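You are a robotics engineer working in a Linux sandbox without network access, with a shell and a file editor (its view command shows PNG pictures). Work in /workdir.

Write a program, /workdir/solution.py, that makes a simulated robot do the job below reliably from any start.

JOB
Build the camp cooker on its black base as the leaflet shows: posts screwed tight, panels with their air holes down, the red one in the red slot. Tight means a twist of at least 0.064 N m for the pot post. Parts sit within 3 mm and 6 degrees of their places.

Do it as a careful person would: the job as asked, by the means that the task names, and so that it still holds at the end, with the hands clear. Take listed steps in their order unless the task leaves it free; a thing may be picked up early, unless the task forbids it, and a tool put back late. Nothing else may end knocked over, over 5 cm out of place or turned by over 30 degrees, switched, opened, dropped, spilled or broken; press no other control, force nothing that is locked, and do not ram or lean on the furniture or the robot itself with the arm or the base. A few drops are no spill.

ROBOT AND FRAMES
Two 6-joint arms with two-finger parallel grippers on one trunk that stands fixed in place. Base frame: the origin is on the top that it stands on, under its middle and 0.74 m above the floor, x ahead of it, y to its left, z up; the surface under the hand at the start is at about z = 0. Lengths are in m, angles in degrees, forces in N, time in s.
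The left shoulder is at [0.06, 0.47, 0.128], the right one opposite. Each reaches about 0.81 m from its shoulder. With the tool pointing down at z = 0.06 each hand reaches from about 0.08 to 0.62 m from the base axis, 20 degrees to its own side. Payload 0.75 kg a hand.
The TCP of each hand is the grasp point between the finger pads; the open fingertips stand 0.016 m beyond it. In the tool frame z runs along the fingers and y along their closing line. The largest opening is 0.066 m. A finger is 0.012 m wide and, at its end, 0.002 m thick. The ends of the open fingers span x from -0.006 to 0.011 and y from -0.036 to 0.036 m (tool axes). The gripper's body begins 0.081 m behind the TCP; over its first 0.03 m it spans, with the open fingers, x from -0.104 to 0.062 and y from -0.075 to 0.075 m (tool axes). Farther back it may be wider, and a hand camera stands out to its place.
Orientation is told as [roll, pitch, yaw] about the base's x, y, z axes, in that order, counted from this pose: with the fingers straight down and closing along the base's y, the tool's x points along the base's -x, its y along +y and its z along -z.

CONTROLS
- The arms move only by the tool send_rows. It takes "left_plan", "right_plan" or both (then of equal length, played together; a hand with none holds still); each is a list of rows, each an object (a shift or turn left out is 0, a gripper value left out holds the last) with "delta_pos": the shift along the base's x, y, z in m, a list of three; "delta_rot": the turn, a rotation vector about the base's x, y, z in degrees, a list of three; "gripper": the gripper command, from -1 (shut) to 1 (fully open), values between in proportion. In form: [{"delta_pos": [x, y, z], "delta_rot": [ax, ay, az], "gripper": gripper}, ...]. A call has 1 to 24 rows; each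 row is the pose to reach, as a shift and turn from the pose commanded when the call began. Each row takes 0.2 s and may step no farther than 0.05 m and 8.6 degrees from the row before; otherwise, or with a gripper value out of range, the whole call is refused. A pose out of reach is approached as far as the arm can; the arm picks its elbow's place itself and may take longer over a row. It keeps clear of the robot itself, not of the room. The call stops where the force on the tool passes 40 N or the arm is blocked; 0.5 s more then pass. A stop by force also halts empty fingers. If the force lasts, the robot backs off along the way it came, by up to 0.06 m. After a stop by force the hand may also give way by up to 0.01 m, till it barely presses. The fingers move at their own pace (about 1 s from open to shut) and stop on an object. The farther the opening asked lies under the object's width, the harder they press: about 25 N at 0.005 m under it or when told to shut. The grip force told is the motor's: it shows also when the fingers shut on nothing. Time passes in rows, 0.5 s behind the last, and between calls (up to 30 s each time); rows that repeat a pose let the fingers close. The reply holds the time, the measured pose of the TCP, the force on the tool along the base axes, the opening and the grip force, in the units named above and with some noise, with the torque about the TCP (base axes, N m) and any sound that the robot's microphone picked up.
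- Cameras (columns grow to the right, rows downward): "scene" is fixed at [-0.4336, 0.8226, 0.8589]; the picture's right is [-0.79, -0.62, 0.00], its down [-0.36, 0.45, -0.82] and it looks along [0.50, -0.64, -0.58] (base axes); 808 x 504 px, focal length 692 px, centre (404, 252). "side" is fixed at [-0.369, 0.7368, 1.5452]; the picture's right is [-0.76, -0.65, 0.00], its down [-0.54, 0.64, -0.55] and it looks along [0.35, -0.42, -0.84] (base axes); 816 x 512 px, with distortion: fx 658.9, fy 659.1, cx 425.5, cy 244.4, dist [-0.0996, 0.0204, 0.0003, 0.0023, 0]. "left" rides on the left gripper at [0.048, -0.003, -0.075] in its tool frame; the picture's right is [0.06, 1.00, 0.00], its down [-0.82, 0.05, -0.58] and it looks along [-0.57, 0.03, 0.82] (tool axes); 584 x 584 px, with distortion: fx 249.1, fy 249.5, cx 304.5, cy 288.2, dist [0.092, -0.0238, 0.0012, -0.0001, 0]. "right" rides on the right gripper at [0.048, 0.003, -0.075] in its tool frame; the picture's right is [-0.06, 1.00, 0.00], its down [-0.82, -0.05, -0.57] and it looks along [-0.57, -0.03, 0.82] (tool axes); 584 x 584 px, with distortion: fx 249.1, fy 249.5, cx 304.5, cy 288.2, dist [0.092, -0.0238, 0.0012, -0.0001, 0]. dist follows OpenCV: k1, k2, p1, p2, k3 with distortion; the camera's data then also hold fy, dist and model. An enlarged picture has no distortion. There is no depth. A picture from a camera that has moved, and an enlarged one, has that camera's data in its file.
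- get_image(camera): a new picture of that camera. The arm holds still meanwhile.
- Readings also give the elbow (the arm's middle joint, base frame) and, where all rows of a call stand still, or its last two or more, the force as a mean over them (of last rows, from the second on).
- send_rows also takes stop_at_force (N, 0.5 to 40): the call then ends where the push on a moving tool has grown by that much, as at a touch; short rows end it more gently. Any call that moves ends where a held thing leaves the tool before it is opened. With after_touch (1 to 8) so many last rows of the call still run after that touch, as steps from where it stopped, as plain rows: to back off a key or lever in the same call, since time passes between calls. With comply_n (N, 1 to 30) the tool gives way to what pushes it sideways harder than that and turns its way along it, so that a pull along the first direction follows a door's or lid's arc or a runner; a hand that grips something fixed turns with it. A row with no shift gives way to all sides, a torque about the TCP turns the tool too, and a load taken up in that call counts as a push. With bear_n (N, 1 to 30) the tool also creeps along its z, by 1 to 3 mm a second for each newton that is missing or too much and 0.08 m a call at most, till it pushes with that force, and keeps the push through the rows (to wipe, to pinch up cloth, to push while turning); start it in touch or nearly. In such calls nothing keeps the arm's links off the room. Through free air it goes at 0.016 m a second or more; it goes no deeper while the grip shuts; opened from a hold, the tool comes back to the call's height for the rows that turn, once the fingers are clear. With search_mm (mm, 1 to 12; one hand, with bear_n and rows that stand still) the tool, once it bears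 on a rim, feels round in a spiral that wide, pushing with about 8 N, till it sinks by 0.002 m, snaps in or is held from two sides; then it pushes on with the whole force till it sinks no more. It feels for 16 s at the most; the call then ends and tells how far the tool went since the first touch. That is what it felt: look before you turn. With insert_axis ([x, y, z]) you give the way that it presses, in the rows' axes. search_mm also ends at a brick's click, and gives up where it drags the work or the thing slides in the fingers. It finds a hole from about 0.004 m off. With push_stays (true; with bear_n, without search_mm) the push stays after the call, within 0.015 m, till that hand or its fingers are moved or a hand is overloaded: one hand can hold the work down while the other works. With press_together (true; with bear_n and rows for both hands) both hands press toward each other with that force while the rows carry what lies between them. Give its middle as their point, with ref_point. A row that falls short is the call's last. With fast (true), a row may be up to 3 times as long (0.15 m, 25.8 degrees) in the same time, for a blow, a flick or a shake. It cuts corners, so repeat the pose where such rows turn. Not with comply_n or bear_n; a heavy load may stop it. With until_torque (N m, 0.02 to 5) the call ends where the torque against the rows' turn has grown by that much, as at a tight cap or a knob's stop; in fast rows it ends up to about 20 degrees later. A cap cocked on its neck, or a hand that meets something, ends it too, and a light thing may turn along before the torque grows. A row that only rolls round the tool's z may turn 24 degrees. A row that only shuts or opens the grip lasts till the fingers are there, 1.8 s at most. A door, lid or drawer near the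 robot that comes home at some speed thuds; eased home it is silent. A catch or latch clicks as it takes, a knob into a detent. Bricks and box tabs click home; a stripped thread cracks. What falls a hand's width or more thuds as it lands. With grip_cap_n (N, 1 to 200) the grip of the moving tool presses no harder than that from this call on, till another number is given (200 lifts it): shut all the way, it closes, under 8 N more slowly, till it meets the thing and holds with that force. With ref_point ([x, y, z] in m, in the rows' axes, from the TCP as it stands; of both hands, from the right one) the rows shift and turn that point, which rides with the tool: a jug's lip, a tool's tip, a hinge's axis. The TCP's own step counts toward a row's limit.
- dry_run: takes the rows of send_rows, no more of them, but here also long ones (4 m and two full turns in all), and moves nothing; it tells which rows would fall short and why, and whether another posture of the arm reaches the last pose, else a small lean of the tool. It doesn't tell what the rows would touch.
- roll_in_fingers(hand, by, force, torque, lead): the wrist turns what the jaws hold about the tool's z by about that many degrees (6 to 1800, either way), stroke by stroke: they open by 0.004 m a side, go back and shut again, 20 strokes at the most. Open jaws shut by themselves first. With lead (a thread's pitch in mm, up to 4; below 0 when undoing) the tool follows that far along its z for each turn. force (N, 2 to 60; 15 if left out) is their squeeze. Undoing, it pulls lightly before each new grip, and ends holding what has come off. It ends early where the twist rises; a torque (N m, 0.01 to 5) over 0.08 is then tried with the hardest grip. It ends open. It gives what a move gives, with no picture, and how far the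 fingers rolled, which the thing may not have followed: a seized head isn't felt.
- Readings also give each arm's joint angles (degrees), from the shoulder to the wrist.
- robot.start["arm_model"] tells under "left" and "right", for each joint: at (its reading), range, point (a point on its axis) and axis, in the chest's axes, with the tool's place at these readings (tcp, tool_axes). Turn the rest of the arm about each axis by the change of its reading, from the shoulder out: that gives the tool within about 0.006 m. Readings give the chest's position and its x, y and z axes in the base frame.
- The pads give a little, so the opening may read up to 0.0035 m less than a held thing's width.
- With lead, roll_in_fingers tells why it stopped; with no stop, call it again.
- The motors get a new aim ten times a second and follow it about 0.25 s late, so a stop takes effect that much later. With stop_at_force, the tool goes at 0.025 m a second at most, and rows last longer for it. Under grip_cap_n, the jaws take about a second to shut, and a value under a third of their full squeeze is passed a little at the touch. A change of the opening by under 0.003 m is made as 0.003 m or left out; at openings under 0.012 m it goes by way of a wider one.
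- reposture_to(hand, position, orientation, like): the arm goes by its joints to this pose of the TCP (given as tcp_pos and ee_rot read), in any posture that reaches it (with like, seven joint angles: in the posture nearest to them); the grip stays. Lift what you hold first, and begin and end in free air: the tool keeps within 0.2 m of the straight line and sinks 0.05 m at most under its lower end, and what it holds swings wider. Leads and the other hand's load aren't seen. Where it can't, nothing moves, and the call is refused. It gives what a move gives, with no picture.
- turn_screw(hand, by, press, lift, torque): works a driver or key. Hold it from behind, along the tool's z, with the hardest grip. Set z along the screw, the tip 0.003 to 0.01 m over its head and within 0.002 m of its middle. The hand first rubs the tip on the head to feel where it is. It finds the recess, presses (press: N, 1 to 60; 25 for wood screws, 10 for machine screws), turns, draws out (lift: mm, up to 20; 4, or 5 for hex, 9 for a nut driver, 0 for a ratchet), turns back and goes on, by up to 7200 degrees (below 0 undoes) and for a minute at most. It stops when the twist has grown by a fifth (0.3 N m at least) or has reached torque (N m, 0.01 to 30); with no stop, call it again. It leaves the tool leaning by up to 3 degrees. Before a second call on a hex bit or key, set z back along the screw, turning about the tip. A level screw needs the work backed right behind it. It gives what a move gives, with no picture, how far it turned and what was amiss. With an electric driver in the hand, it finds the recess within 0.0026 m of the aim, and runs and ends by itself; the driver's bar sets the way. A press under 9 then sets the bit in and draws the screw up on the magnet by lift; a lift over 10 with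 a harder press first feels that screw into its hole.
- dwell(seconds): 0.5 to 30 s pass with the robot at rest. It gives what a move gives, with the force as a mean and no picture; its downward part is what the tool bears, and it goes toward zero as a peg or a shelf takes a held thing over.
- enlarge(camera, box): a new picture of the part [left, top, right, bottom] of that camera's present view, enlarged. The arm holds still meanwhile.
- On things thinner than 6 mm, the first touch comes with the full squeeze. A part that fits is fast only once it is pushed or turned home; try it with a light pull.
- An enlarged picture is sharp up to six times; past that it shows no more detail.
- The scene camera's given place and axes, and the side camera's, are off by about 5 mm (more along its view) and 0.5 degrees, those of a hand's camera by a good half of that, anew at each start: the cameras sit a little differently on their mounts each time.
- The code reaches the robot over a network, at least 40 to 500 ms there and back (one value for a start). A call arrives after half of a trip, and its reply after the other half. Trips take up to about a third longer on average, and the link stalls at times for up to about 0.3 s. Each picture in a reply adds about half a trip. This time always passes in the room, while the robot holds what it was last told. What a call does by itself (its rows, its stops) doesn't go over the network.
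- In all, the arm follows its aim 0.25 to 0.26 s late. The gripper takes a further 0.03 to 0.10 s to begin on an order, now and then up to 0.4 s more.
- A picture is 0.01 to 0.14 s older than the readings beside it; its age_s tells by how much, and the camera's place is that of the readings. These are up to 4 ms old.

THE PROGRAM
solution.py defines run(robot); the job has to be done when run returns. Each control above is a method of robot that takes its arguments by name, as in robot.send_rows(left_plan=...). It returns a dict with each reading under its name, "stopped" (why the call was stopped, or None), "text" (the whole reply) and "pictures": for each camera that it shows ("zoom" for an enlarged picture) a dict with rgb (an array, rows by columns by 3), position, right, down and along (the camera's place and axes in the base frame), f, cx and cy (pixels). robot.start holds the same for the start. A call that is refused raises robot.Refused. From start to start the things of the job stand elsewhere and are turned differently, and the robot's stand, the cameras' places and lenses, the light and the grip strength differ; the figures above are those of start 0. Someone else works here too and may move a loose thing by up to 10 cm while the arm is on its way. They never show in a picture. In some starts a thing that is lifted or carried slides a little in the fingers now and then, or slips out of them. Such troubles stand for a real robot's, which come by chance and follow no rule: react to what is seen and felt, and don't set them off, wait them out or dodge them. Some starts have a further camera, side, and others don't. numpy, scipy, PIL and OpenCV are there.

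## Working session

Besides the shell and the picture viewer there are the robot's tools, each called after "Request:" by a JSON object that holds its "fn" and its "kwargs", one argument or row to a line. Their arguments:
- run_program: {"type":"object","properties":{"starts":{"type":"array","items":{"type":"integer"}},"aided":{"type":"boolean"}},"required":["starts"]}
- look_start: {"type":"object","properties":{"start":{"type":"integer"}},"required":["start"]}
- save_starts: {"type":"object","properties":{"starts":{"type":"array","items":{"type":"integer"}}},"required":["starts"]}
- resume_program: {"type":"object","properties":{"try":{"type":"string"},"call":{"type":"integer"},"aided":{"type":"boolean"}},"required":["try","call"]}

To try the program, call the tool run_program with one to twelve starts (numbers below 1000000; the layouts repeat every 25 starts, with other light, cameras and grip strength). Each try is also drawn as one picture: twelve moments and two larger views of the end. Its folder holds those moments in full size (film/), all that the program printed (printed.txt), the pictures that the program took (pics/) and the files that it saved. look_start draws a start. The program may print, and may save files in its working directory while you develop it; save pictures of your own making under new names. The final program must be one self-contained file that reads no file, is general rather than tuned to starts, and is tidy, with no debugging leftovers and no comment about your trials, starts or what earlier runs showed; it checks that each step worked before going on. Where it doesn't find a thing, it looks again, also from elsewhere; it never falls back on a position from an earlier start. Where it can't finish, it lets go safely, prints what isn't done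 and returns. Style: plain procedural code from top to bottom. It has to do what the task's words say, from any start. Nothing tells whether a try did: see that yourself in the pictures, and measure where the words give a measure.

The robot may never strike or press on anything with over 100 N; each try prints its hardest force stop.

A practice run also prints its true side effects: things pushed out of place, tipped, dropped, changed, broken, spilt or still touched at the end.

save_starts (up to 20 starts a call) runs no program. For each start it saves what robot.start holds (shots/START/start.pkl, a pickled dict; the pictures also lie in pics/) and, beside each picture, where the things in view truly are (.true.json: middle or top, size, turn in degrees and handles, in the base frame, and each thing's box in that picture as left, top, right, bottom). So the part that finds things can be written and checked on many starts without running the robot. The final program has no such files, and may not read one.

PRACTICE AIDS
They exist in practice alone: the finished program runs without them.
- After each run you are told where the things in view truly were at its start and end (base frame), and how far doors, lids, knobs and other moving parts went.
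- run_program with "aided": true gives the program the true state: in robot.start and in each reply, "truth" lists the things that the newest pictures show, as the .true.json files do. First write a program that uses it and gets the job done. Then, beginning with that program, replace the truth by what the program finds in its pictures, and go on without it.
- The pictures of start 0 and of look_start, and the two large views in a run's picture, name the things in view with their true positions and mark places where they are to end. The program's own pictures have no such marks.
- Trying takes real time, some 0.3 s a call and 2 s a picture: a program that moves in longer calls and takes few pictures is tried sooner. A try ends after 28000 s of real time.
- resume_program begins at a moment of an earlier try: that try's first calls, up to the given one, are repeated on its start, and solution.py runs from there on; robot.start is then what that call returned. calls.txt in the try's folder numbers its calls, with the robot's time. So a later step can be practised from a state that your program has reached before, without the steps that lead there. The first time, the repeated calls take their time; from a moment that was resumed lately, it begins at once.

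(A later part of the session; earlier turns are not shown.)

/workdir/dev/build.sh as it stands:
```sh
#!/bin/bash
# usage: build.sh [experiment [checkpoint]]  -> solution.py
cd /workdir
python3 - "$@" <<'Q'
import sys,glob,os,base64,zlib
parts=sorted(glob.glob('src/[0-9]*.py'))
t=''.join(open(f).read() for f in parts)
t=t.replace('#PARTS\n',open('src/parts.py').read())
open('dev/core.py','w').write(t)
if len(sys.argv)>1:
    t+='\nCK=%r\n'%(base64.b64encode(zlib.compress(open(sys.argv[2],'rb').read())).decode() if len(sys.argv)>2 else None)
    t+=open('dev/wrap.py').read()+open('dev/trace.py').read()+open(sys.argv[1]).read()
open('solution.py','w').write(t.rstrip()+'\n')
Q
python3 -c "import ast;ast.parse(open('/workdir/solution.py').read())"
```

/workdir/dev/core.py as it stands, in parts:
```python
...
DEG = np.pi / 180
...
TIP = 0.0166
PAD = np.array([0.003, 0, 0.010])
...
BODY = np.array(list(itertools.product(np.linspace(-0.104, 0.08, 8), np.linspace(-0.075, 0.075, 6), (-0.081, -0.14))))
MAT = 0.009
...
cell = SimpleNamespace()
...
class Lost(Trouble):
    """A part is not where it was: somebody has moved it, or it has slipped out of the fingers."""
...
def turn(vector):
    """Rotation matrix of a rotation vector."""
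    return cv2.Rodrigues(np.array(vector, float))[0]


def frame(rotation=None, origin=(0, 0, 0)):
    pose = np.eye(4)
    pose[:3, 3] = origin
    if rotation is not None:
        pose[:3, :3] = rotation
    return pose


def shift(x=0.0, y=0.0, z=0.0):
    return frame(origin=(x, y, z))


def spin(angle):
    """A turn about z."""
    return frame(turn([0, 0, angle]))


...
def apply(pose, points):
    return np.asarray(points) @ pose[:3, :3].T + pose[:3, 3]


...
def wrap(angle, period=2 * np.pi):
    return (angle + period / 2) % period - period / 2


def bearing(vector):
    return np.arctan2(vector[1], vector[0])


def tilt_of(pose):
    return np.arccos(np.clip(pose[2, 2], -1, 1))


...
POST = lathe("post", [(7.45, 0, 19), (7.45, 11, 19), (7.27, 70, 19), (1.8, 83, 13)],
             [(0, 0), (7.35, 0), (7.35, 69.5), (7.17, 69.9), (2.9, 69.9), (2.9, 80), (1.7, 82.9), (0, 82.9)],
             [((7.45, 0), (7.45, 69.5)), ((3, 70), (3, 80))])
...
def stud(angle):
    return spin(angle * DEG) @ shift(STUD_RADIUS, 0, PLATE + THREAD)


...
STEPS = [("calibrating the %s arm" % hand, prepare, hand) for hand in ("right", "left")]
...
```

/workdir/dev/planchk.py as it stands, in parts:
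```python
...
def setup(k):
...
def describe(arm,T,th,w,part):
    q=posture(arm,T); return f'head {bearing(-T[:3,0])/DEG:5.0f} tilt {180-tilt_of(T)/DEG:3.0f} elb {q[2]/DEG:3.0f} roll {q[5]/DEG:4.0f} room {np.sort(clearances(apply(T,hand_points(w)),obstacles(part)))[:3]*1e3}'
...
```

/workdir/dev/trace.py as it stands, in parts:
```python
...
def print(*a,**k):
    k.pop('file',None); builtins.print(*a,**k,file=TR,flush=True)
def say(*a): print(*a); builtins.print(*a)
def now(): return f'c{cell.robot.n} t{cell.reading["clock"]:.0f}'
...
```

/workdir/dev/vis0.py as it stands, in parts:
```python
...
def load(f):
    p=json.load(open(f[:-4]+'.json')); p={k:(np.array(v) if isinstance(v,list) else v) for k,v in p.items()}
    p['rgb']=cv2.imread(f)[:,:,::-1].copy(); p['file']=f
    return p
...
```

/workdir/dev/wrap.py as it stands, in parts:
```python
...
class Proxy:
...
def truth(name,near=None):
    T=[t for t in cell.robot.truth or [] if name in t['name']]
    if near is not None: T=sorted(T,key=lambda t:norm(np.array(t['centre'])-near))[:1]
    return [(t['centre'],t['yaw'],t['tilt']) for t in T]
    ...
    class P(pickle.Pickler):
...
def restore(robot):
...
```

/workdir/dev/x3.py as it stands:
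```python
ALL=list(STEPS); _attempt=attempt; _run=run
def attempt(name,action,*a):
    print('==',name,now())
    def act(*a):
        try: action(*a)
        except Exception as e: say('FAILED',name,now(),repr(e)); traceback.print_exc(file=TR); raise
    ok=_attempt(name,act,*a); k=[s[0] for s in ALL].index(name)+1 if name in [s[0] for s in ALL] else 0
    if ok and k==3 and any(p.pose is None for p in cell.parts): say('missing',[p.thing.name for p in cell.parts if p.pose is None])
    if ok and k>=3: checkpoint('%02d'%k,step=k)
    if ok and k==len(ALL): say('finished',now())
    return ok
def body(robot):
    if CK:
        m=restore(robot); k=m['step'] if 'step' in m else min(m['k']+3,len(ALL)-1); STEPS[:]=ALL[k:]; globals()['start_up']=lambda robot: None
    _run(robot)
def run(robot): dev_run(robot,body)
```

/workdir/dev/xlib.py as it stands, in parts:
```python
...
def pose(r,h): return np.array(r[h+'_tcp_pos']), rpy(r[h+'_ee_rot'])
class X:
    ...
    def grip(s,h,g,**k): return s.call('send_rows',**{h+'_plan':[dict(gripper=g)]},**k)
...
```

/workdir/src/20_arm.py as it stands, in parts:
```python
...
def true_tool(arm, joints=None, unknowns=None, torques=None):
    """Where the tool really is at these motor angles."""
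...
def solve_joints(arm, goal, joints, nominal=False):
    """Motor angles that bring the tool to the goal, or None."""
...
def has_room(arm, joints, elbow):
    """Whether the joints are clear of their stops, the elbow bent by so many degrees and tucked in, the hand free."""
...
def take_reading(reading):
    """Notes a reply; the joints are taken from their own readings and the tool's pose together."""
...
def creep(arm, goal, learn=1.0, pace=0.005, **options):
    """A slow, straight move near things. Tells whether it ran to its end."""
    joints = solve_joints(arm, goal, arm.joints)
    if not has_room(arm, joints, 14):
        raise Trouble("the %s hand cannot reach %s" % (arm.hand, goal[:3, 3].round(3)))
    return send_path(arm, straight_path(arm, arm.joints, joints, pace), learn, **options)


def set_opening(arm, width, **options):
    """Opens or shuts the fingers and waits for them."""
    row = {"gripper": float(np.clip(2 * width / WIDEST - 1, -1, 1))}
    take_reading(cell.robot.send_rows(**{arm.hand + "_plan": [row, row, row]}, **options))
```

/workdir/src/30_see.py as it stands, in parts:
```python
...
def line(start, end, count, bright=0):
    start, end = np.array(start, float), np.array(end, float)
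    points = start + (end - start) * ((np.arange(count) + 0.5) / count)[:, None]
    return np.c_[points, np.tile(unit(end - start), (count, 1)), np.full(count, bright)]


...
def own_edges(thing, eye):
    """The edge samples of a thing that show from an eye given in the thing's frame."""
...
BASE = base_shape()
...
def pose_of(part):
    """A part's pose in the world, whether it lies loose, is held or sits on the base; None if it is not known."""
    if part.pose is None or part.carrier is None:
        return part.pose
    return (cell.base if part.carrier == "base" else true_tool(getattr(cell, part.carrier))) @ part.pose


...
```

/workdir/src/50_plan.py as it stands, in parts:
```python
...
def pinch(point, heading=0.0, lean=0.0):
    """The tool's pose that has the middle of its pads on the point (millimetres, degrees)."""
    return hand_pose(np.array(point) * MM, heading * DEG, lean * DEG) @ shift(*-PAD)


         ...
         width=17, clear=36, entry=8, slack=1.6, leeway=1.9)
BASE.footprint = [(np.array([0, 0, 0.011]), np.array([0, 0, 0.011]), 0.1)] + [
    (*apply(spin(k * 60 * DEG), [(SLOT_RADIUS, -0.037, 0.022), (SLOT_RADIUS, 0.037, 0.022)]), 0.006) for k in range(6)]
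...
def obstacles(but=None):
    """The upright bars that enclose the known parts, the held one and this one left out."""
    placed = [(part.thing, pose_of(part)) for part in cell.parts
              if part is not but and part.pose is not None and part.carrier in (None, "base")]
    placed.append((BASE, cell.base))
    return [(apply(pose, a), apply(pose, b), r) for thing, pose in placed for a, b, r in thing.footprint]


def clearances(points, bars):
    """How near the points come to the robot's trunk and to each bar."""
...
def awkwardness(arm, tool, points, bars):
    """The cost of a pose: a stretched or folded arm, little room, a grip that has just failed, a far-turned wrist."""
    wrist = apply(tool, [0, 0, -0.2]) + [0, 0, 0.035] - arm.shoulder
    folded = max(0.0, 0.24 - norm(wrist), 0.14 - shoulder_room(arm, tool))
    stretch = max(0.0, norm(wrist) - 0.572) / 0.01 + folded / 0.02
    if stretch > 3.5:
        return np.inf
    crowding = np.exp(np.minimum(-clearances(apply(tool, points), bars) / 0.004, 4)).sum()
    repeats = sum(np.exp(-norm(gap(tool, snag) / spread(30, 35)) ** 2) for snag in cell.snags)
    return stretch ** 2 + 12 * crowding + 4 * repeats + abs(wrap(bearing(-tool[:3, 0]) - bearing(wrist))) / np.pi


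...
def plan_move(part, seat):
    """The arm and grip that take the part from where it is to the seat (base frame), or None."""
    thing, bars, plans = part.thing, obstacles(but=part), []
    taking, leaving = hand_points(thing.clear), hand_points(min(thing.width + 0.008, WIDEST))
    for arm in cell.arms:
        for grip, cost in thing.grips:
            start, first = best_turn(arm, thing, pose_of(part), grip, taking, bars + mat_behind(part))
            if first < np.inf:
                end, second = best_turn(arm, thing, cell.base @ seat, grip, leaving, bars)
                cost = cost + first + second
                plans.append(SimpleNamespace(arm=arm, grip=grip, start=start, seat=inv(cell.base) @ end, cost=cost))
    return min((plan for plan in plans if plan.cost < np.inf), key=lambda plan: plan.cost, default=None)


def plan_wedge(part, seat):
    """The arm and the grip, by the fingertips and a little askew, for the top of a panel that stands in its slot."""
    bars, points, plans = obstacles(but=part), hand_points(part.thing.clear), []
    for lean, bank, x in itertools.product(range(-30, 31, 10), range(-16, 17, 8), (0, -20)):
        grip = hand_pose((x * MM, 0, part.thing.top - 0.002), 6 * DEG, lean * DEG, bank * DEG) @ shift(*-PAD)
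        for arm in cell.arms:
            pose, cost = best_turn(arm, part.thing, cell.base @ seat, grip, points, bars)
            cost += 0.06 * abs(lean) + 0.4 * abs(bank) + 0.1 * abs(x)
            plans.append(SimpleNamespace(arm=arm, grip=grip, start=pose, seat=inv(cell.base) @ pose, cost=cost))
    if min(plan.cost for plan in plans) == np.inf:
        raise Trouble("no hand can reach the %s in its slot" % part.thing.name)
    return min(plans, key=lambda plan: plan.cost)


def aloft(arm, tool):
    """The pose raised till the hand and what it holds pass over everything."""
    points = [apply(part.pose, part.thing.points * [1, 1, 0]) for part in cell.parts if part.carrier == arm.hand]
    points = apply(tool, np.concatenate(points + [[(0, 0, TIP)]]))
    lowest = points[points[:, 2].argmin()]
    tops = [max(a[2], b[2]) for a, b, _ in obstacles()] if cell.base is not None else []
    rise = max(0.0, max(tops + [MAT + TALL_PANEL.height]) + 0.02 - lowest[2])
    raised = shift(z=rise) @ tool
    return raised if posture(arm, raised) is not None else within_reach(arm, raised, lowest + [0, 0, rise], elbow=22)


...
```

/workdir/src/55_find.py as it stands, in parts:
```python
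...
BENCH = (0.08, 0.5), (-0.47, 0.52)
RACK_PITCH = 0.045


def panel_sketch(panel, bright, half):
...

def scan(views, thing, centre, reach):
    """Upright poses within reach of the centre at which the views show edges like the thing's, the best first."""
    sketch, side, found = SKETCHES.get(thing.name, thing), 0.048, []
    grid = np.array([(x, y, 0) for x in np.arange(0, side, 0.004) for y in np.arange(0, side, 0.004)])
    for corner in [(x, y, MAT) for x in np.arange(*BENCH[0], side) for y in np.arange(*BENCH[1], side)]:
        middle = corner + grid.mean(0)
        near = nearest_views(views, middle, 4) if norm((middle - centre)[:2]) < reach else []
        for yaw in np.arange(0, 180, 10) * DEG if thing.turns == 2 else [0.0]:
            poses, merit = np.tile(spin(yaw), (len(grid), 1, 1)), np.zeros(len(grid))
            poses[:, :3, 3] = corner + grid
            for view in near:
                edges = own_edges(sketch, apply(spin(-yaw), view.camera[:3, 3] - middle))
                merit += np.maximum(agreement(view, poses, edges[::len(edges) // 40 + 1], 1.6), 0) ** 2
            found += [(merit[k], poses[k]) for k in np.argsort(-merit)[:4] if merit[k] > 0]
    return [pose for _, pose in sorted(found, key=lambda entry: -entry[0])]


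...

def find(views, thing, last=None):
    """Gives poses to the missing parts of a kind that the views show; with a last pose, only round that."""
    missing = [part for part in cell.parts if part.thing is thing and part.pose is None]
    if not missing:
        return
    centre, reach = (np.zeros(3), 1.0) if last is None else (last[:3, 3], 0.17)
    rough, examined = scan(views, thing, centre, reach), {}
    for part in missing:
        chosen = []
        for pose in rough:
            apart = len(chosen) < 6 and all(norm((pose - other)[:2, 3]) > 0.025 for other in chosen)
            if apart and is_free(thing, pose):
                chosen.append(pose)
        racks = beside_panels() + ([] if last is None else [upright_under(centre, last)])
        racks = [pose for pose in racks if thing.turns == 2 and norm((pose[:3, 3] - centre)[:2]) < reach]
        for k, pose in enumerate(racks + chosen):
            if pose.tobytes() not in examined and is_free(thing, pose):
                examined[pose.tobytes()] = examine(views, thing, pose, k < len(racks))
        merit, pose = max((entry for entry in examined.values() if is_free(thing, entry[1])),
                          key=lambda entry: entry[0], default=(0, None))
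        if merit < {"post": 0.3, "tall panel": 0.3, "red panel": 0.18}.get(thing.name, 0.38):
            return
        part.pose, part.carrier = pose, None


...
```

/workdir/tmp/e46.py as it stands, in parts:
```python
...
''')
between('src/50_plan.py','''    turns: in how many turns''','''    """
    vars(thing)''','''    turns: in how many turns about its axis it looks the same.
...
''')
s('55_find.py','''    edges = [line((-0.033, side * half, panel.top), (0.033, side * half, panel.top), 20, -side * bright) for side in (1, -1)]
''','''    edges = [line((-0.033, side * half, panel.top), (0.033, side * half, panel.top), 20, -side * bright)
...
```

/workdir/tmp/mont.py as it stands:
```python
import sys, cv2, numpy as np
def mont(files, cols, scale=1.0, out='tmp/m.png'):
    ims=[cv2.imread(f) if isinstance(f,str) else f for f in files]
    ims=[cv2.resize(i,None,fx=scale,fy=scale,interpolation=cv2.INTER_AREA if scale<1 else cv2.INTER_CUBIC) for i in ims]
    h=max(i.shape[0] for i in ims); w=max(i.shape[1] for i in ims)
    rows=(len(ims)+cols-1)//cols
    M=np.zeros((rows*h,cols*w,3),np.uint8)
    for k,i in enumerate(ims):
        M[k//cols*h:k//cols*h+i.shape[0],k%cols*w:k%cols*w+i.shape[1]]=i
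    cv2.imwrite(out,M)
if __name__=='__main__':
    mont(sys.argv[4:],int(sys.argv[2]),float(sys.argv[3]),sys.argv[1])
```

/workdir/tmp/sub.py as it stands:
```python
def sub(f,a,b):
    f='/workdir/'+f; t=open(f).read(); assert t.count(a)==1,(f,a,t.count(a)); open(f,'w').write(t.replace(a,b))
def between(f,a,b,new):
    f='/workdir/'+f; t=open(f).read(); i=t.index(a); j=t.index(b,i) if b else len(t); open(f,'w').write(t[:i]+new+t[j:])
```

```bash
cd /workdir && cat dev/planchk.py | cut -c1-240; echo ----; cat dev/off.py | cut -c1-240; echo ----; cat dev/wrap.py | cut -c1-260
```

```text
from off import *
import json,time
NAMES={'pot post':POST,'priming pan':PAN,'red can stove':STOVE,'copper filler cover':COVER,'pot ring':RING,'tall windscreen panel':TALL_PANEL,'low windscreen panel':RED_PANEL,'blue brew pot':POT,'blue brew lid':LID}
def setup(k):
    st=pickle.load(open(f'/workdir/shots/{k}/start.pkl','rb')); cell.left,cell.right=cell.arms=[new_arm(st,h) for h in('left','right')]
    T={}
    for f in ('scene','side','left','right'):
        try: J=json.load(open(f'/workdir/shots/{k}/pics/000_{f}.true.json'))
        except FileNotFoundError: continue
        for t in J['things']: T[(t['name'],tuple(t['centre']))]=t
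    cell.parts=[]; cell.snags=[]
    for t in T.values():
        c=t['centre']
        if t['name']=='cooker base': cell.base=shift(c[0],c[1],MAT)
        else:
            th=NAMES[t['name']]; P=shift(c[0],c[1],c[2]-t['size'][2]/2)@spin((t['yaw']+(90 if th is RING else 180 if th is POT else 0))*DEG)
            if th is POT: P=P@shift(0.0145)
            cell.parts.append(SimpleNamespace(thing=th,pose=P,carrier=None))
slot=lambda a: spin(a*DEG)@shift(SLOT_RADIUS,0,PLATE)@spin(90*DEG)
SEATS=[(POST,spin(a*DEG)@shift(STUD_RADIUS,0,PLATE)) for a in(-120,0,120)]+[(PAN,shift(z=PLATE)),(STOVE,shift(z=PLATE+.0024)),(COVER,shift(z=PLATE+.0414)),(RING,shift(z=PLATE+.0695))]+[(TALL_PANEL,slot(a)) for a in(-60,-120,0,60,120)]+[(RED
def describe(arm,T,th,w,part):
    q=posture(arm,T); return f'head {bearing(-T[:3,0])/DEG:5.0f} tilt {180-tilt_of(T)/DEG:3.0f} elb {q[2]/DEG:3.0f} roll {q[5]/DEG:4.0f} room {np.sort(clearances(apply(T,hand_points(w)),obstacles(part)))[:3]*1e3}'
if __name__=='__main__':
  for k in sys.argv[1:]:
    setup(k); print('start',k,cell.base[:2,3],len(cell.parts))
    for th,seat in SEATS:
        c=[p for p in cell.parts if p.thing is th and p.carrier is None]
        if not c: continue
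        part=min(c,key=lambda p:p.pose[1,3]); t=time.time(); pl=plan_move(part,seat)
        if pl is None: print(th.name,'NONE')
        else: print(f'{th.name:10s} {pl.arm.hand:5s} cost {pl.cost:5.1f} pick',describe(pl.arm,pl.start@pl.grip,th,th.clear,part),'| put',describe(pl.arm,cell.base@pl.seat@pl.grip,th,min(th.width+.008,WIDEST),part),f'{time.time()-t:.1f}s')
        part.pose,part.carrier=seat,'base'
----
import pickle,sys,numpy as np,cv2
sys.path.insert(0,'/workdir/dev'); sys.path.insert(0,'/workdir/tmp')
import core
from core import *
from mont import mont
np.set_printoptions(precision=2,suppress=True,linewidth=220)
S6=np.array([1e3,1e3,1e3,57.296,57.296,57.296])
cell.parts=[]
RUNS={}
def loadrun(run):
    if run not in RUNS: RUNS[run]=pickle.load(open(f'/workdir/runs/{run}/log.pkl','rb'))
    return RUNS[run]
def loadview(run,d):
    rgb=cv2.imread(f'/workdir/runs/{run}/v{d["id"]:03d}.png')[:,:,::-1].copy()
    v=SimpleNamespace(**d); v.rgb=rgb; v.image=cv2.GaussianBlur(rgb.astype(np.float32),(0,0),0.7); v.slopes={}
    v.arm=SimpleNamespace(hand=d['hand'],held=None); cell.base=RUNS[run]['views'][d['id']]['base'] if RUNS[run]['views'][d['id']]['base'] is not None else shift(.335,0,MAT)
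    cell.parts=[SimpleNamespace(thing=THING(n),pose=p,carrier=None) for n,p in d.get('parts',[])]
    return v
def THING(n): return [t for t in vars(core).values() if isinstance(t,SimpleNamespace) and getattr(t,'name',0)==n][0]
def dots(img,uv,col=(0,255,0),r=20):
    for u in uv:
        if np.all(np.abs(u)<3000): cv2.circle(img,(int(u[0]*16),int(u[1]*16)),r,col,-1,cv2.LINE_AA,4)
    return img
def overlay(v,thing,pose,img=None,col=(0,255,0)):
    img=v.rgb[:,:,::-1].copy() if img is None else img; E=showing(v,thing,pose)
    return dots(img,edge_spots(v,pose,E)[0],col) if len(E) else img
def sheet(ims,cols,scale,out='/workdir/tmp/m.png'):
    ims=[cv2.resize(i,None,fx=scale,fy=scale,interpolation=cv2.INTER_AREA) for i in ims]
    while len(ims)%cols: ims.append(ims[0]*0)
    cv2.imwrite(out,np.vstack([np.hstack(ims[i:i+cols]) for i in range(0,len(ims),cols)]))
----
# ======== development wrapper
import pickle, time, os, traceback
np.set_printoptions(precision=2,suppress=True,linewidth=220)
S6=np.array([1e3,1e3,1e3,57.296,57.296,57.296])
LOG=[]; TRUTH={}; NFIT=[0]; DEV=SimpleNamespace(draw=True,save=True,nview=0)
class Proxy:
    def __init__(s,r): s._r=r; s.start=r.start; s.Refused=r.Refused; s.n=0; s.truth=r.start.get('truth')
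    def __getattr__(s,name):
        def f(**k):
            r=getattr(s._r,name)(**k); s.n+=1
            if r.get('truth') is not None: s.truth=r['truth']
            LOG.append(dict(n=s.n,name=name,args=k,r={a:b for a,b in r.items() if a!='pictures'}))
            ex=[t for t in r['text'].split('\n') if t.split(':')[0] not in r and 'times;' not in t and t!='taken']
            if ex or r['stopped']: print(f'   [{s.n} {name}]',r['stopped'],ex)
            return r
        return f
def truth(name,near=None):
    T=[t for t in cell.robot.truth or [] if name in t['name']]
    if near is not None: T=sorted(T,key=lambda t:norm(np.array(t['centre'])-near))[:1]
    return [(t['centre'],t['yaw'],t['tilt']) for t in T]
T0={}
def to_world(p):
    b=T0['cooker base'][0]; return apply(cell.base@inv(shift(b['centre'][0],b['centre'][1],MAT)@spin((b['yaw']+90)*DEG)),p)
def calib_report(arm):
    u=arm.unknowns; print(arm.hand,'base',untwist(cell.base)*S6,'stand',u[:6]*S6,'zero',u[6:12]/DEG,'sag',u[12:18]/DEG,'mount',u[18:]*S6)
    R=np.array([untwist(inv(s.base)@inv(true_tool(arm,s.joints)@true_mount(arm))@cell.base)*S6 for s in arm.sightings])
    print('   n',len(R),'res rms',np.sqrt((R**2).mean(0)),'max',abs(R).max(0))
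def packview(v): return dict(hand=v.arm.hand,joints=v.joints,opening=v.opening,dist=v.dist,fx=v.fx,fy=v.fy,cx=v.cx,cy=v.cy,tool=v.tool,camera=v.camera,id=v.id,parts=[(p.thing.name,pose_of(p)) for p in cell.parts])
VIEWS={}; FITS=[]
_mv=make_view
def make_view(arm,picture):
    v=_mv(arm,picture); DEV.nview+=1; v.id=DEV.nview; v.rgb=picture['rgb']; v.call=cell.robot.n; VIEWS[v.id]=dict(packview(v),call=v.call,truth=cell.robot.truth,base=cell.base)
    if DEV.save: cv2.imwrite(f'v{v.id:03d}.png',picture['rgb'][:,:,::-1])
    return v
def overlay(v,thing,pose,img=None,col=(0,255,0)):
    img=v.rgb[:,:,::-1].copy() if img is None else img; E=showing(v,thing,pose)
    if len(E):
        for u in edge_spots(v,pose,E)[0]: cv2.circle(img,(int(u[0]*16),int(u[1]*16)),18,col,-1,cv2.LINE_AA,4)
    return img
_fp=fit_pose
def fit_pose(views,thing,pose,doubt,reaches=(8,5,3,2),prior=None,pivot=np.eye(4)):
    f=_fp(views,thing,pose,doubt,reaches,prior,pivot); NFIT[0]+=1
    FITS.append(dict(n=NFIT[0],views=[packview(v) for v in views],pivot=pivot,thing=thing.name,pose0=pose,prior=prior,doubt=doubt,pose=f.pose,share=f.share,count=f.count))
    if DEV.draw: print(f'      fit{NFIT[0]} c{cell.robot.n} v{[v.id for v in views]} {thing.name} share {f.share:.2f} n {f.count} at',f.pose[:3,3]*1e3,f'tilt {tilt_of(f.pose)/DEG:.1f} d',gap(pose if prior is None else prior,f.pose)*S6)
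    return f
def dev_run(robot,body):
    t0=time.time(); c0=time.process_time()
    for t in robot.start.get('truth') or []: T0.setdefault(t['name'],[]).append(t)
    try: body(Proxy(robot))
    except Exception: traceback.print_exc(file=__import__('sys').stdout)
    print('real',round(time.time()-t0),'cpu',round(time.process_time()-c0))
    pickle.dump(dict(log=LOG,views=VIEWS,fits=FITS,extra=getattr(DEV,'extra',None),start={a:b for a,b in robot.start.items() if a!='pictures'}),open('log.pkl','wb'))
def checkpoint(name,**more):
    keep={k:v for k,v in vars(cell).items() if k not in('robot','reading','views')}
    for a in cell.arms: a.lens.rgb=None; a.lens.slopes={}; a.lens.image=np.zeros(a.lens.image.shape[:2]+(0,),np.float32)
    class P(pickle.Pickler):
        def persistent_id(s,o):
            if isinstance(o,SimpleNamespace) and hasattr(o,'edges') and hasattr(o,'hulls'): return o.name
    with open(f'ck_{name}.pkl','wb') as f: P(f).dump(dict(cell=keep,n=cell.robot.n,T0=T0,more=more,nview=DEV.nview))
    print(f'## checkpoint {name} at call {cell.robot.n} clock {cell.reading["clock"]}')
def restore(robot):
    import base64,io,zlib
    class U(pickle.Unpickler):
        def persistent_load(s,n): return [t for t in globals().values() if isinstance(t,SimpleNamespace) and hasattr(t,'hulls') and t.name==n][0]
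    d=U(io.BytesIO(zlib.decompress(base64.b64decode(CK)))).load()
    vars(cell).update(d['cell']); cell.robot=robot; robot.n=d['n']; T0.clear(); T0.update(d['T0']); DEV.nview=d['nview']; cell.snags=[]; old=[a.joints.copy() for a in cell.arms]; take_reading(robot.start)
    for p in cell.parts: p.leeway=getattr(p,'leeway',0.0015)
    for a,q in zip(cell.arms,old):
        if abs(a.joints-q).max()>0.5*DEG: a.lead=a.lead*0; a.bias=a.bias*0; a.aim=aim_for(a,a.joints)
    return d['more']
def state(arm,tag=''):
    T=true_tool(arm); print(f'  {tag} c{cell.robot.n} t{cell.reading["clock"]} {arm.hand} at',T[:3,3]*1e3,'open',round(arm.opening*1e3,1),'grip',cell.reading[arm.hand+'_finger_force'],'F',arm.force,'M',cell.reading[arm.hand+'_moment'])
```

```bash
cd /workdir && cat dev/trace.py | cut -c1-260; python3 - <<'E'
import pickle,glob
f=glob.glob('/workdir/shots/*/start.pkl')[0]; d=pickle.load(open(f,'rb')); print(d['arm_model']['left']['range'], d['arm_model']['right']['range'])
E
```

```text
# ---- whole-job tracing
import builtins
TR=open('trace.txt','w')
def print(*a,**k):
    k.pop('file',None); builtins.print(*a,**k,file=TR,flush=True)
def say(*a): print(*a); builtins.print(*a)
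def now(): return f'c{cell.robot.n} t{cell.reading["clock"]:.0f}'
def F(x): return '['+' '.join(f'{v:.1f}' for v in x)+']'
def err(arm,goal,p): return (gap(true_tool(arm)@shift(*p),goal@shift(*p))*S6)
def _wrap(name,after=None,before=None):
    f=globals()[name]
    def g(*a,**k):
        if before: before(*a,**k)
        r=f(*a,**k)
        if after: after(r,*a,**k)
        return r
    globals()[name]=g
def _moved(tag):
    def h(r,arm,goal,*a,**k):
        p=a[0] if tag=='settle' and a else PAD
        print(f'   {tag:6s} {now()} off',F(-err(arm,goal,p)),'z %.1f'%(true_tool(arm)[2,3]*1e3),'F',F(arm.force))
    return h
_wrap('creep',_moved('creep')); _wrap('settle',_moved('settle'))
_wrap('set_opening',lambda r,arm,w,**k: print(f'   grip   {now()} {w*1e3:.0f} -> {arm.opening*1e3:.1f} {cell.reading[arm.hand+"_finger_force"]}N'))
_wrap('roll_to',lambda r,arm,part,roll,*a,**k: print(f'   roll   {now()} to {roll/DEG:.0f} at {arm.joints[5]*arm.clockwise/DEG:.0f} off',F(-err(arm,screwing_grip(arm,part,arm.joints[5]*arm.clockwise),PAD)),f'open {arm.opening*1e3:.1f} F',F(arm.force),'Mz',cell
_wrap('take',before=lambda plan,part: print(f' take {part.thing.name} {now()} {plan.arm.hand} cost {plan.cost:.1f} at',F(plan.start[:3,3]*1e3),'grip',F(apply(plan.grip,PAD)*1e3),f'lean {180-tilt_of(plan.grip)/DEG:.0f}'))
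_wrap('slide',before=lambda plan,part: say(f' slide {part.thing.name} {now()} {plan.arm.hand} cost {plan.cost:.1f} lean {180-tilt_of(plan.grip)/DEG:.0f}'))
_wrap('put',before=lambda plan,part: print(f' put {now()}',F(plan.seat[:3,3]*1e3)))
_wrap('release',before=lambda plan,part: print(f' release {now()}'))
_wrap('look_for',before=lambda part,last=None: say(f' look_for {part.thing.name} {now()}',None if last is None else F(last[:3,3]*1e3)),after=lambda r,part,last=None: say('   found',F(part.pose[:3,3]*1e3),f'tilt {tilt_of(part.pose)/DEG:.0f}'))
_wrap('off_seat',lambda r,thing,pose,seat: print(f'   off_seat beside {r[0]*1e3:.1f} above {r[1]*1e3:.1f} tilt {tilt_of(pose)/DEG:.1f}'))
_wrap('is_seated',lambda r,arm,part,seat: (print(f' seated {r} {now()}'),rel(part.thing,seat)))
_wrap('examine',lambda r,views,thing,pose,racked=False: print(f'   examine {thing.name} {racked} {r[0]:.2f}',F(r[1][:3,3]*1e3)))
NAMES={'pot post':POST,'priming pan':PAN,'red can stove':STOVE,'copper filler cover':COVER,'pot ring':RING,'tall windscreen panel':TALL_PANEL,'low windscreen panel':RED_PANEL,'blue brew pot':POT,'blue brew lid':LID}
def rel(name,seat):
    b=[t for t in cell.robot.truth or [] if t['name']=='cooker base']
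    if not b: return
    B=shift(*b[0]['centre'][:2],MAT)@spin((b[0]['yaw']+90)*DEG); T=[t for t in cell.robot.truth if getattr(NAMES.get(t['name']),'name',0)==name.name]
    if T:
        t=min(T,key=lambda t:norm(apply(inv(B),t['centre'])[:2]-seat[:2,3])); print('   TRUTH',name.name,F((apply(inv(B),t['centre'])-seat[:3,3]-[0,0,t['size'][2]/2])*1e3),'yaw',t['yaw'],'tilt',t['tilt'],'base',b[0]['centre'],b[0]['yaw'],'panels',[x['tilt'] fo

_wrap('plan_wedge',lambda r,part,seat: print(f' plan_wedge {now()} {r.arm.hand} cost {r.cost:.1f} pad',F(apply(r.grip,PAD)*1e3),'axis',F(np.degrees(np.arcsin(r.grip[:2,2]))),'room',F(np.sort(clearances(apply(cell.base@r.seat@r.grip,hand_points(part.thing.clear
_wrap('stands_firm',lambda r,part,seat,w: print(f'   firm {r} {now()} lean %.1f yaw %.2f'%(apply(inv(seat)@part.pose,[0,0,part.thing.top])[1]*1e3,wrap(bearing(part.pose[:3,0])-bearing(seat[:3,0]),np.pi)/DEG)))
_wrap('recover',before=lambda plan,part: say(f' RECOVER {part.thing.name} {now()} {__import__("sys").exc_info()[1]!r} open {plan.arm.opening*1e3:.1f}'))
[[-175.0, 175.0], [-104.0, 70.0], [0.0, 0.0], [2.0, 178.0], [-175.0, 175.0], [-105.0, 126.0], [-175.0, 175.0]] [[-175.0, 175.0], [-104.0, 70.0], [0.0, 0.0], [2.0, 178.0], [-175.0, 175.0], [-105.0, 126.0], [-175.0, 175.0]]
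```

```bash
cd /workdir/tmp && cat > e47.py <<'E'
from sub import *
def s(f,a,b): sub('src/'+f,a,b)
s('50_plan.py','''BASE.footprint =''','''# A post that has fallen over is gripped so far aslant that the hand, too, stays above the mat when it stands it up.
FALLEN_GRIPS = [(pinch((-2.5 * np.sign(lean), 0, 56), 0, lean), 0.0) for lean in (-55, 55)]
BASE.footprint =''')
s('50_plan.py','''    if stretch > 3.5:
''','''    if stretch > 3.5 or apply(tool, BODY)[:, 2].min() < MAT + 0.012:
''')
s('50_plan.py','''    return stretch ** 2 + 12 * crowding + 4 * repeats + abs(wrap(bearing(-tool[:3, 0]) - bearing(wrist))) / np.pi
''','''    turned = abs(wrap(bearing(-tool[:3, 0]) - bearing(wrist))) / np.pi
    return stretch ** 2 + 12 * crowding + 4 * repeats + turned + 20 * abs(tool[2, 1])
''')
s('50_plan.py','''0.4 * abs(bank)''','''0.05 * abs(bank)''')
s('50_plan.py','''        for grip, cost in thing.grips:
''','''        for grip, cost in FALLEN_GRIPS if tilt_of(pose_of(part)) > 45 * DEG else thing.grips:
''')
s('50_plan.py','''points + [[(0, 0, TIP)]]''','''points + [BODY, [(0, 0, TIP)]]''')
E
python3 e47.py; cd ..; dev/build.sh; ls shots | head -30 | tr '\n' ' '; cat > tmp/fallchk.py <<'E'
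import sys; sys.path.insert(0,'/workdir/dev')
from planchk import *
rng=np.random.default_rng(1)
LY=shift(z=0.00745)@frame(turn([0,90*DEG,0]))@shift(z=-0.04)
for k in sys.argv[1:]:
  for i in range(3):
    for n in range(8):
        setup(k); posts=sorted([p for p in cell.parts if p.thing is POST],key=lambda p:p.pose[1,3])
        for p,a in zip(posts[:i],(-120,0)): p.pose,p.carrier=stud(a),'base'
        part=posts[i]; c=part.pose[:3,3]; part.pose=None
        while True:
            yaw=rng.uniform(-np.pi,np.pi); P=shift(c[0]+.04*np.cos(yaw)+rng.normal()*.015,c[1]+.04*np.sin(yaw)+rng.normal()*.015,MAT)@spin(yaw)@LY
            if clearances(apply(P,line((0,0,0),(0,0,.083),8)[:,:3]),obstacles()).min()>.008: break
        part.pose=P; pl=plan_move(part,stud((-120,0,120)[i]))
        if pl is None: print(k,i,P[:2,3],round(yaw/DEG),'NONE'); continue
        print(k,i,P[:2,3],'%4d'%round(yaw/DEG),f'{pl.arm.hand:5s} lean {np.sign(pl.grip[0,2])*55:3.0f} cost {pl.cost:5.1f} pick',describe(pl.arm,pl.start@pl.grip,POST,POST.clear,part),'| put',describe(pl.arm,cell.base@pl.seat@pl.grip,POST,.0225,part))
E
python3 tmp/fallchk.py $(ls shots | head -1)
```

```text
0 1 10 11 12 13 14 15 16 17 18 19 2 20 21 22 23 24 3 4 5 6 7 8 9 0 0 [0.28 0.1 ]    4 left  lean  55 cost  20.7 pick head     4 tilt  35 elb  67 roll   42 room [-1.1   5.71  7.71] | put head   -60 tilt  55 elb  94 roll   73 room [37.12 37.12 37.12]
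0 0 [0.28 0.1 ]  162 left  lean  55 cost   0.8 pick head   162 tilt  35 elb 127 roll  -74 room [21.27 25.77 30.08] | put head   -60 tilt  55 elb  94 roll   73 room [37.12 37.12 37.12]
0 0 [0.27 0.1 ]  118 left  lean -55 cost  85.3 pick head   -72 tilt  38 elb 140 roll   77 room [-5.44 -0.94 -0.37] | put head   165 tilt  55 elb  69 roll  -84 room [22.55 40.53 40.7 ]
0 0 [0.27 0.1 ] -170 right lean -55 cost   0.8 pick head    10 tilt  35 elb  62 roll   90 room [24.93 47.29 54.47] | put head   120 tilt  55 elb  58 roll  -49 room [23.55 30.92 34.08]
0 0 [0.27 0.09]  -17 left  lean -55 cost  29.4 pick head   163 tilt  35 elb  50 roll -147 room [0.36 0.6  2.71] | put head   165 tilt  55 elb  69 roll  -84 room [22.55 40.53 40.7 ]
0 0 [0.26 0.1 ] -107 right lean -55 cost   9.2 pick head    84 tilt  38 elb 101 roll   30 room [ 7.38  8.14 15.52] | put head   120 tilt  55 elb  58 roll  -49 room [23.55 30.92 34.08]
0 0 [0.24 0.09]  166 left  lean  55 cost   0.7 pick head   166 tilt  35 elb 123 roll  -68 room [21.18 57.16 58.16] | put head   -60 tilt  55 elb  94 roll   73 room [37.12 37.12 37.12]
0 0 [0.25 0.09] -138 right lean -55 cost   6.5 pick head    31 tilt  38 elb 103 roll   69 room [ 7.8  11.61 23.94] | put head   120 tilt  55 elb  58 roll  -49 room [23.55 30.92 34.08]
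0 1 [0.27 0.16]   41 left  lean -55 cost  36.0 pick head  -150 tilt  38 elb 118 roll -148 room [-0.47  1.04  2.55] | put head    90 tilt  55 elb  87 roll   86 room [15.05 15.38 34.08]
0 1 [0.24 0.15]   10 left  lean  55 cost  32.2 pick head    10 tilt  35 elb  92 roll   39 room [-0.35  0.37  2.82] | put head   -45 tilt  55 elb  94 roll   85 room [20.05 34.65 37.12]
0 1 [0.25 0.14]   51 left  lean -55 cost 101.3 pick head  -139 tilt  38 elb 129 roll -143 room [-6.6  -2.1   0.48] | put head    90 tilt  55 elb  87 roll   86 room [15.05 15.38 34.08]
0 1 [0.25 0.15]  -86 left  lean  55 cost   1.1 pick head   -86 tilt  35 elb  64 roll  -18 room [ 2.72 10.4  11.14] | put head   -45 tilt  55 elb  94 roll   85 room [20.05 34.65 37.12]
0 1 [0.27 0.14]    4 left  lean  55 cost  26.0 pick head     4 tilt  35 elb  80 roll   37 room [-1.1   2.51  7.65] | put head   -45 tilt  55 elb  94 roll   85 room [20.05 34.65 37.12]
0 1 [0.28 0.14] -111 right lean -55 cost   1.9 pick head    69 tilt  35 elb  86 roll    4 room [18.33 18.58 18.63] | put head   150 tilt  55 elb  67 roll  -67 room [12.55 12.55 23.55]
0 1 [0.25 0.16] -151 left  lean  55 cost   0.7 pick head  -151 tilt  35 elb 109 roll  -48 room [17.77 69.18 72.95] | put head   -45 tilt  55 elb  94 roll   85 room [20.05 34.65 37.12]
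0 1 [0.25 0.15]  136 left  lean -55 cost   1.3 pick head   -44 tilt  35 elb 148 roll   95 room [12.07 25.6  27.95] | put head    90 tilt  55 elb  87 roll   86 room [15.05 15.38 34.08]
0 2 [0.27 0.19] -177 left  lean  55 cost   0.5 pick head  -177 tilt  35 elb 133 roll  -58 room [34.94 53.43 63.56] | put head   -60 tilt  55 elb 113 roll  153 room [39.3 39.3 39.3]
0 2 [0.27 0.2 ] 121 NONE
0 2 [0.28 0.18]   50 left  lean  55 cost  25.7 pick head    50 tilt  35 elb 116 roll   52 room [-1.    1.08  1.28] | put head   -60 tilt  55 elb 113 roll  153 room [39.3 39.3 39.3]
0 2 [0.28 0.2 ] -126 left  lean  55 cost   0.3 pick head  -126 tilt  35 elb  99 roll  -40 room [17.9  24.41 25.65] | put head   -60 tilt  55 elb 113 roll  153 room [39.3 39.3 39.3]
0 2 [0.28 0.21]  -28 left  lean  55 cost  27.5 pick head   -28 tilt  35 elb  76 roll   13 room [-1.13  1.56  5.67] | put head   -60 tilt  55 elb 113 roll  153 room [39.3 39.3 39.3]
0 2 [0.26 0.18]   62 left  lean -55 cost  11.4 pick head  -128 tilt  38 elb 138 roll -145 room [ 3.56  8.35 16.81] | put head  -165 tilt  55 elb  65 roll  -70 room [22.55 34.37 38.65]
0 2 [0.24 0.19]   97 left  lean -55 cost   4.6 pick head   -83 tilt  35 elb 152 roll -107 room [ 7.05 12.12 51.66] | put head  -165 tilt  55 elb  65 roll  -70 room [22.55 34.37 38.65]
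0 2 [0.28 0.2 ] -157 left  lean  55 cost   0.4 pick head  -157 tilt  35 elb 120 roll  -51 room [49.44 53.1  72.55] | put head   -60 tilt  55 elb 113 roll  153 room [39.3 39.3 39.3]
```

```bash
cd /workdir/tmp && cat > e48.py <<'E'
from sub import *
def s(f,a,b): sub('src/'+f,a,b)
s('50_plan.py','''FALLEN_GRIPS = [(pinch((-2.5 * np.sign(lean), 0, 56), 0, lean), 0.0) for lean in (-55, 55)]''',
 '''FALLEN_GRIPS = [(pinch((-2 * np.sign(lean), 0, z), 0, lean), 0.3 * (abs(lean) - 55) + 0.2 * abs(z - 56))
                for lean in (-62, -55, 55, 65) for z in (48, 56, 63)]''')
s('55_find.py','''RACK_PITCH = 0.045
''','''RACK_PITCH = 0.045
LYING = shift(z=0.0075) @ frame(turn([0, 90 * DEG, 0])) @ shift(z=-0.04)
''')
s('55_find.py','''def scan(views, thing, centre, reach):
    """Upright poses within reach of the centre at which the views show edges like the thing's, the best first."""
''','''def attitudes(thing, fallen):
    """The ways in which a thing can stand on the mat, or a post lie on it."""
    if fallen:
        return [spin(yaw * DEG) @ LYING for yaw in range(0, 360, 8)]
    return [spin(yaw * DEG) for yaw in (range(0, 180, 10) if thing.turns == 2 else [0])]


def scan(views, thing, centre, reach, fallen):
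    """Poses within reach of the centre at which the views show edges like the thing's, the best first."""
''')
s('55_find.py','''        for yaw in np.arange(0, 180, 10) * DEG if thing.turns == 2 else [0.0]:
            poses, merit = np.tile(spin(yaw), (len(grid), 1, 1)), np.zeros(len(grid))
            poses[:, :3, 3] = corner + grid
            for view in near:
                edges = own_edges(sketch, apply(spin(-yaw), view.camera[:3, 3] - middle))
''','''        for attitude in attitudes(thing, fallen):
            poses, merit = np.tile(attitude, (len(grid), 1, 1)), np.zeros(len(grid))
            poses[:, :3, 3] += corner + grid
            for view in near:
                edges = own_edges(sketch, apply(inv(attitude), view.camera[:3, 3] - middle))
''')
s('55_find.py','''def find(views, thing, last=None):''','''def find(views, thing, last=None, fallen=False):''')
s('55_find.py','''scan(views, thing, centre, reach), {}''','''scan(views, thing, centre, reach, fallen), {}''')
s('55_find.py''','''.get(thing.name, 0.38):
            return
''','''.get(thing.name, 0.38):
            return find(views, thing, last, True) if thing is POST and not fallen else None
''')
E
python3 e48.py; cd ..; cat dev/x3.py > dev/x6.py; cat >> dev/x6.py <<'E'
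_take=take; DROPPED=[]
def take(plan,part):
    _take(plan,part)
    if part.thing is POST and not any(p is part for p in DROPPED):
        DROPPED.append(part); arm=plan.arm
        rng=np.random.default_rng(int(abs(cell.base[0,3])*1e7)+len(DROPPED))
        for _ in range(50):
            a=rng.uniform(0,2*np.pi); T=true_tool(arm); c=apply(T,PAD)
            goal=shift(*c)@frame(turn(np.array([np.cos(a),np.sin(a),0])*13*DEG))@shift(*-c)@T
            if has_room(arm,solve_joints(arm,goal,arm.joints),16): break
        creep(arm,goal); set_opening(arm,0.04); take_reading(cell.robot.dwell(seconds=2))
        say('   DROP',now(),'toward',round(a/DEG-90))
        raise Lost('dropped')
_lf=look_for
def look_for(part,last=None):
    try: _lf(part,last)
    finally: say('   truth',[t for t in truth('pot post') if t[2]>3])
def body(robot):
    k=0
    if CK: m=restore(robot); k=m['step']; globals()['start_up']=lambda robot: None
    STEPS[:]=ALL[k:6]
    _run(robot)
E
dev/build.sh dev/x6.py; python3 tmp/fallchk.py 0 | cut -c1-110 | awk '{print}' | head -24
```

```text
0 0 [0.28 0.1 ]    4 left  lean  55 cost  13.0 pick head    11 tilt  29 elb  59 roll   55 room [ 5.44 11.04 17
0 0 [0.28 0.1 ]  162 left  lean  55 cost   0.8 pick head   162 tilt  35 elb 127 roll  -74 room [21.27 25.77 29
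0 0 [0.27 0.1 ]  118 left  lean -55 cost  33.5 pick head   -70 tilt  31 elb 136 roll   48 room [0.91 1.43 5.41
0 0 [0.27 0.1 ] -170 right lean -55 cost   0.8 pick head    10 tilt  35 elb  62 roll   90 room [24.93 46.79 54
0 0 [0.27 0.09]  -17 left  lean -55 cost  25.3 pick head   163 tilt  35 elb  54 roll -147 room [0.68 2.36 3.83
0 0 [0.26 0.1 ] -107 right lean -55 cost   8.8 pick head    73 tilt  35 elb  98 roll  -10 room [ 4.62  6.19 15
0 0 [0.24 0.09]  166 left  lean  55 cost   0.7 pick head   166 tilt  35 elb 123 roll  -68 room [21.18 57.16 57
0 0 [0.25 0.09] -138 right lean -55 cost   6.3 pick head    42 tilt  28 elb  89 roll   57 room [ 5.63 31.96 34
0 1 [0.27 0.16]   41 left  lean  55 cost  32.2 pick head    41 tilt  35 elb 108 roll   51 room [-1.13  2.07  2
0 1 [0.24 0.15]   10 left  lean  55 cost  25.4 pick head    10 tilt  25 elb  98 roll   44 room [0.27 5.79 6.93
0 1 [0.25 0.14]   51 left  lean -55 cost  85.6 pick head  -137 tilt  31 elb 129 roll -133 room [-6.07 -1.57  4
0 1 [0.25 0.15]  -86 left  lean  55 cost   1.1 pick head   -86 tilt  35 elb  64 roll  -18 room [ 2.72 10.4  11
0 1 [0.27 0.14]    4 left  lean  55 cost  23.4 pick head     4 tilt  25 elb  86 roll   40 room [0.4  3.03 7.9 
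0 1 [0.28 0.14] -111 right lean -55 cost   2.0 pick head    69 tilt  35 elb  86 roll    4 room [17.83 18.08 18
0 1 [0.25 0.16] -151 left  lean  55 cost   0.7 pick head  -151 tilt  35 elb 109 roll  -48 room [17.77 69.18 72
0 1 [0.25 0.15]  136 left  lean -55 cost   1.3 pick head   -44 tilt  35 elb 148 roll   95 room [12.07 25.1  27
0 2 [0.27 0.19] -177 left  lean  55 cost   0.5 pick head  -177 tilt  35 elb 133 roll  -58 room [34.94 52.93 63
0 2 [0.27 0.2 ]  121 left  lean -55 cost   4.4 pick head   -59 tilt  28 elb 151 roll  -33 room [11.97 18.15 48
0 2 [0.28 0.18]   50 left  lean  55 cost  20.6 pick head    50 tilt  35 elb 116 roll   51 room [-0.83 -0.1   4
0 2 [0.28 0.2 ] -126 left  lean  55 cost   0.3 pick head  -126 tilt  35 elb  99 roll  -40 room [17.9  24.41 25
0 2 [0.28 0.21]  -28 left  lean  55 cost  27.4 pick head   -28 tilt  35 elb  78 roll   13 room [-1.02  2.35  6
0 2 [0.26 0.18]   62 left  lean  55 cost   9.8 pick head    62 tilt  25 elb 127 roll   69 room [2.48 5.23 5.64
0 2 [0.24 0.19]   97 left  lean -55 cost   4.7 pick head   -83 tilt  35 elb 152 roll -107 room [ 7.05 11.62 51
0 2 [0.28 0.2 ] -157 left  lean  55 cost   0.4 pick head  -157 tilt  35 elb 120 roll  -51 room [49.44 53.1  72
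```

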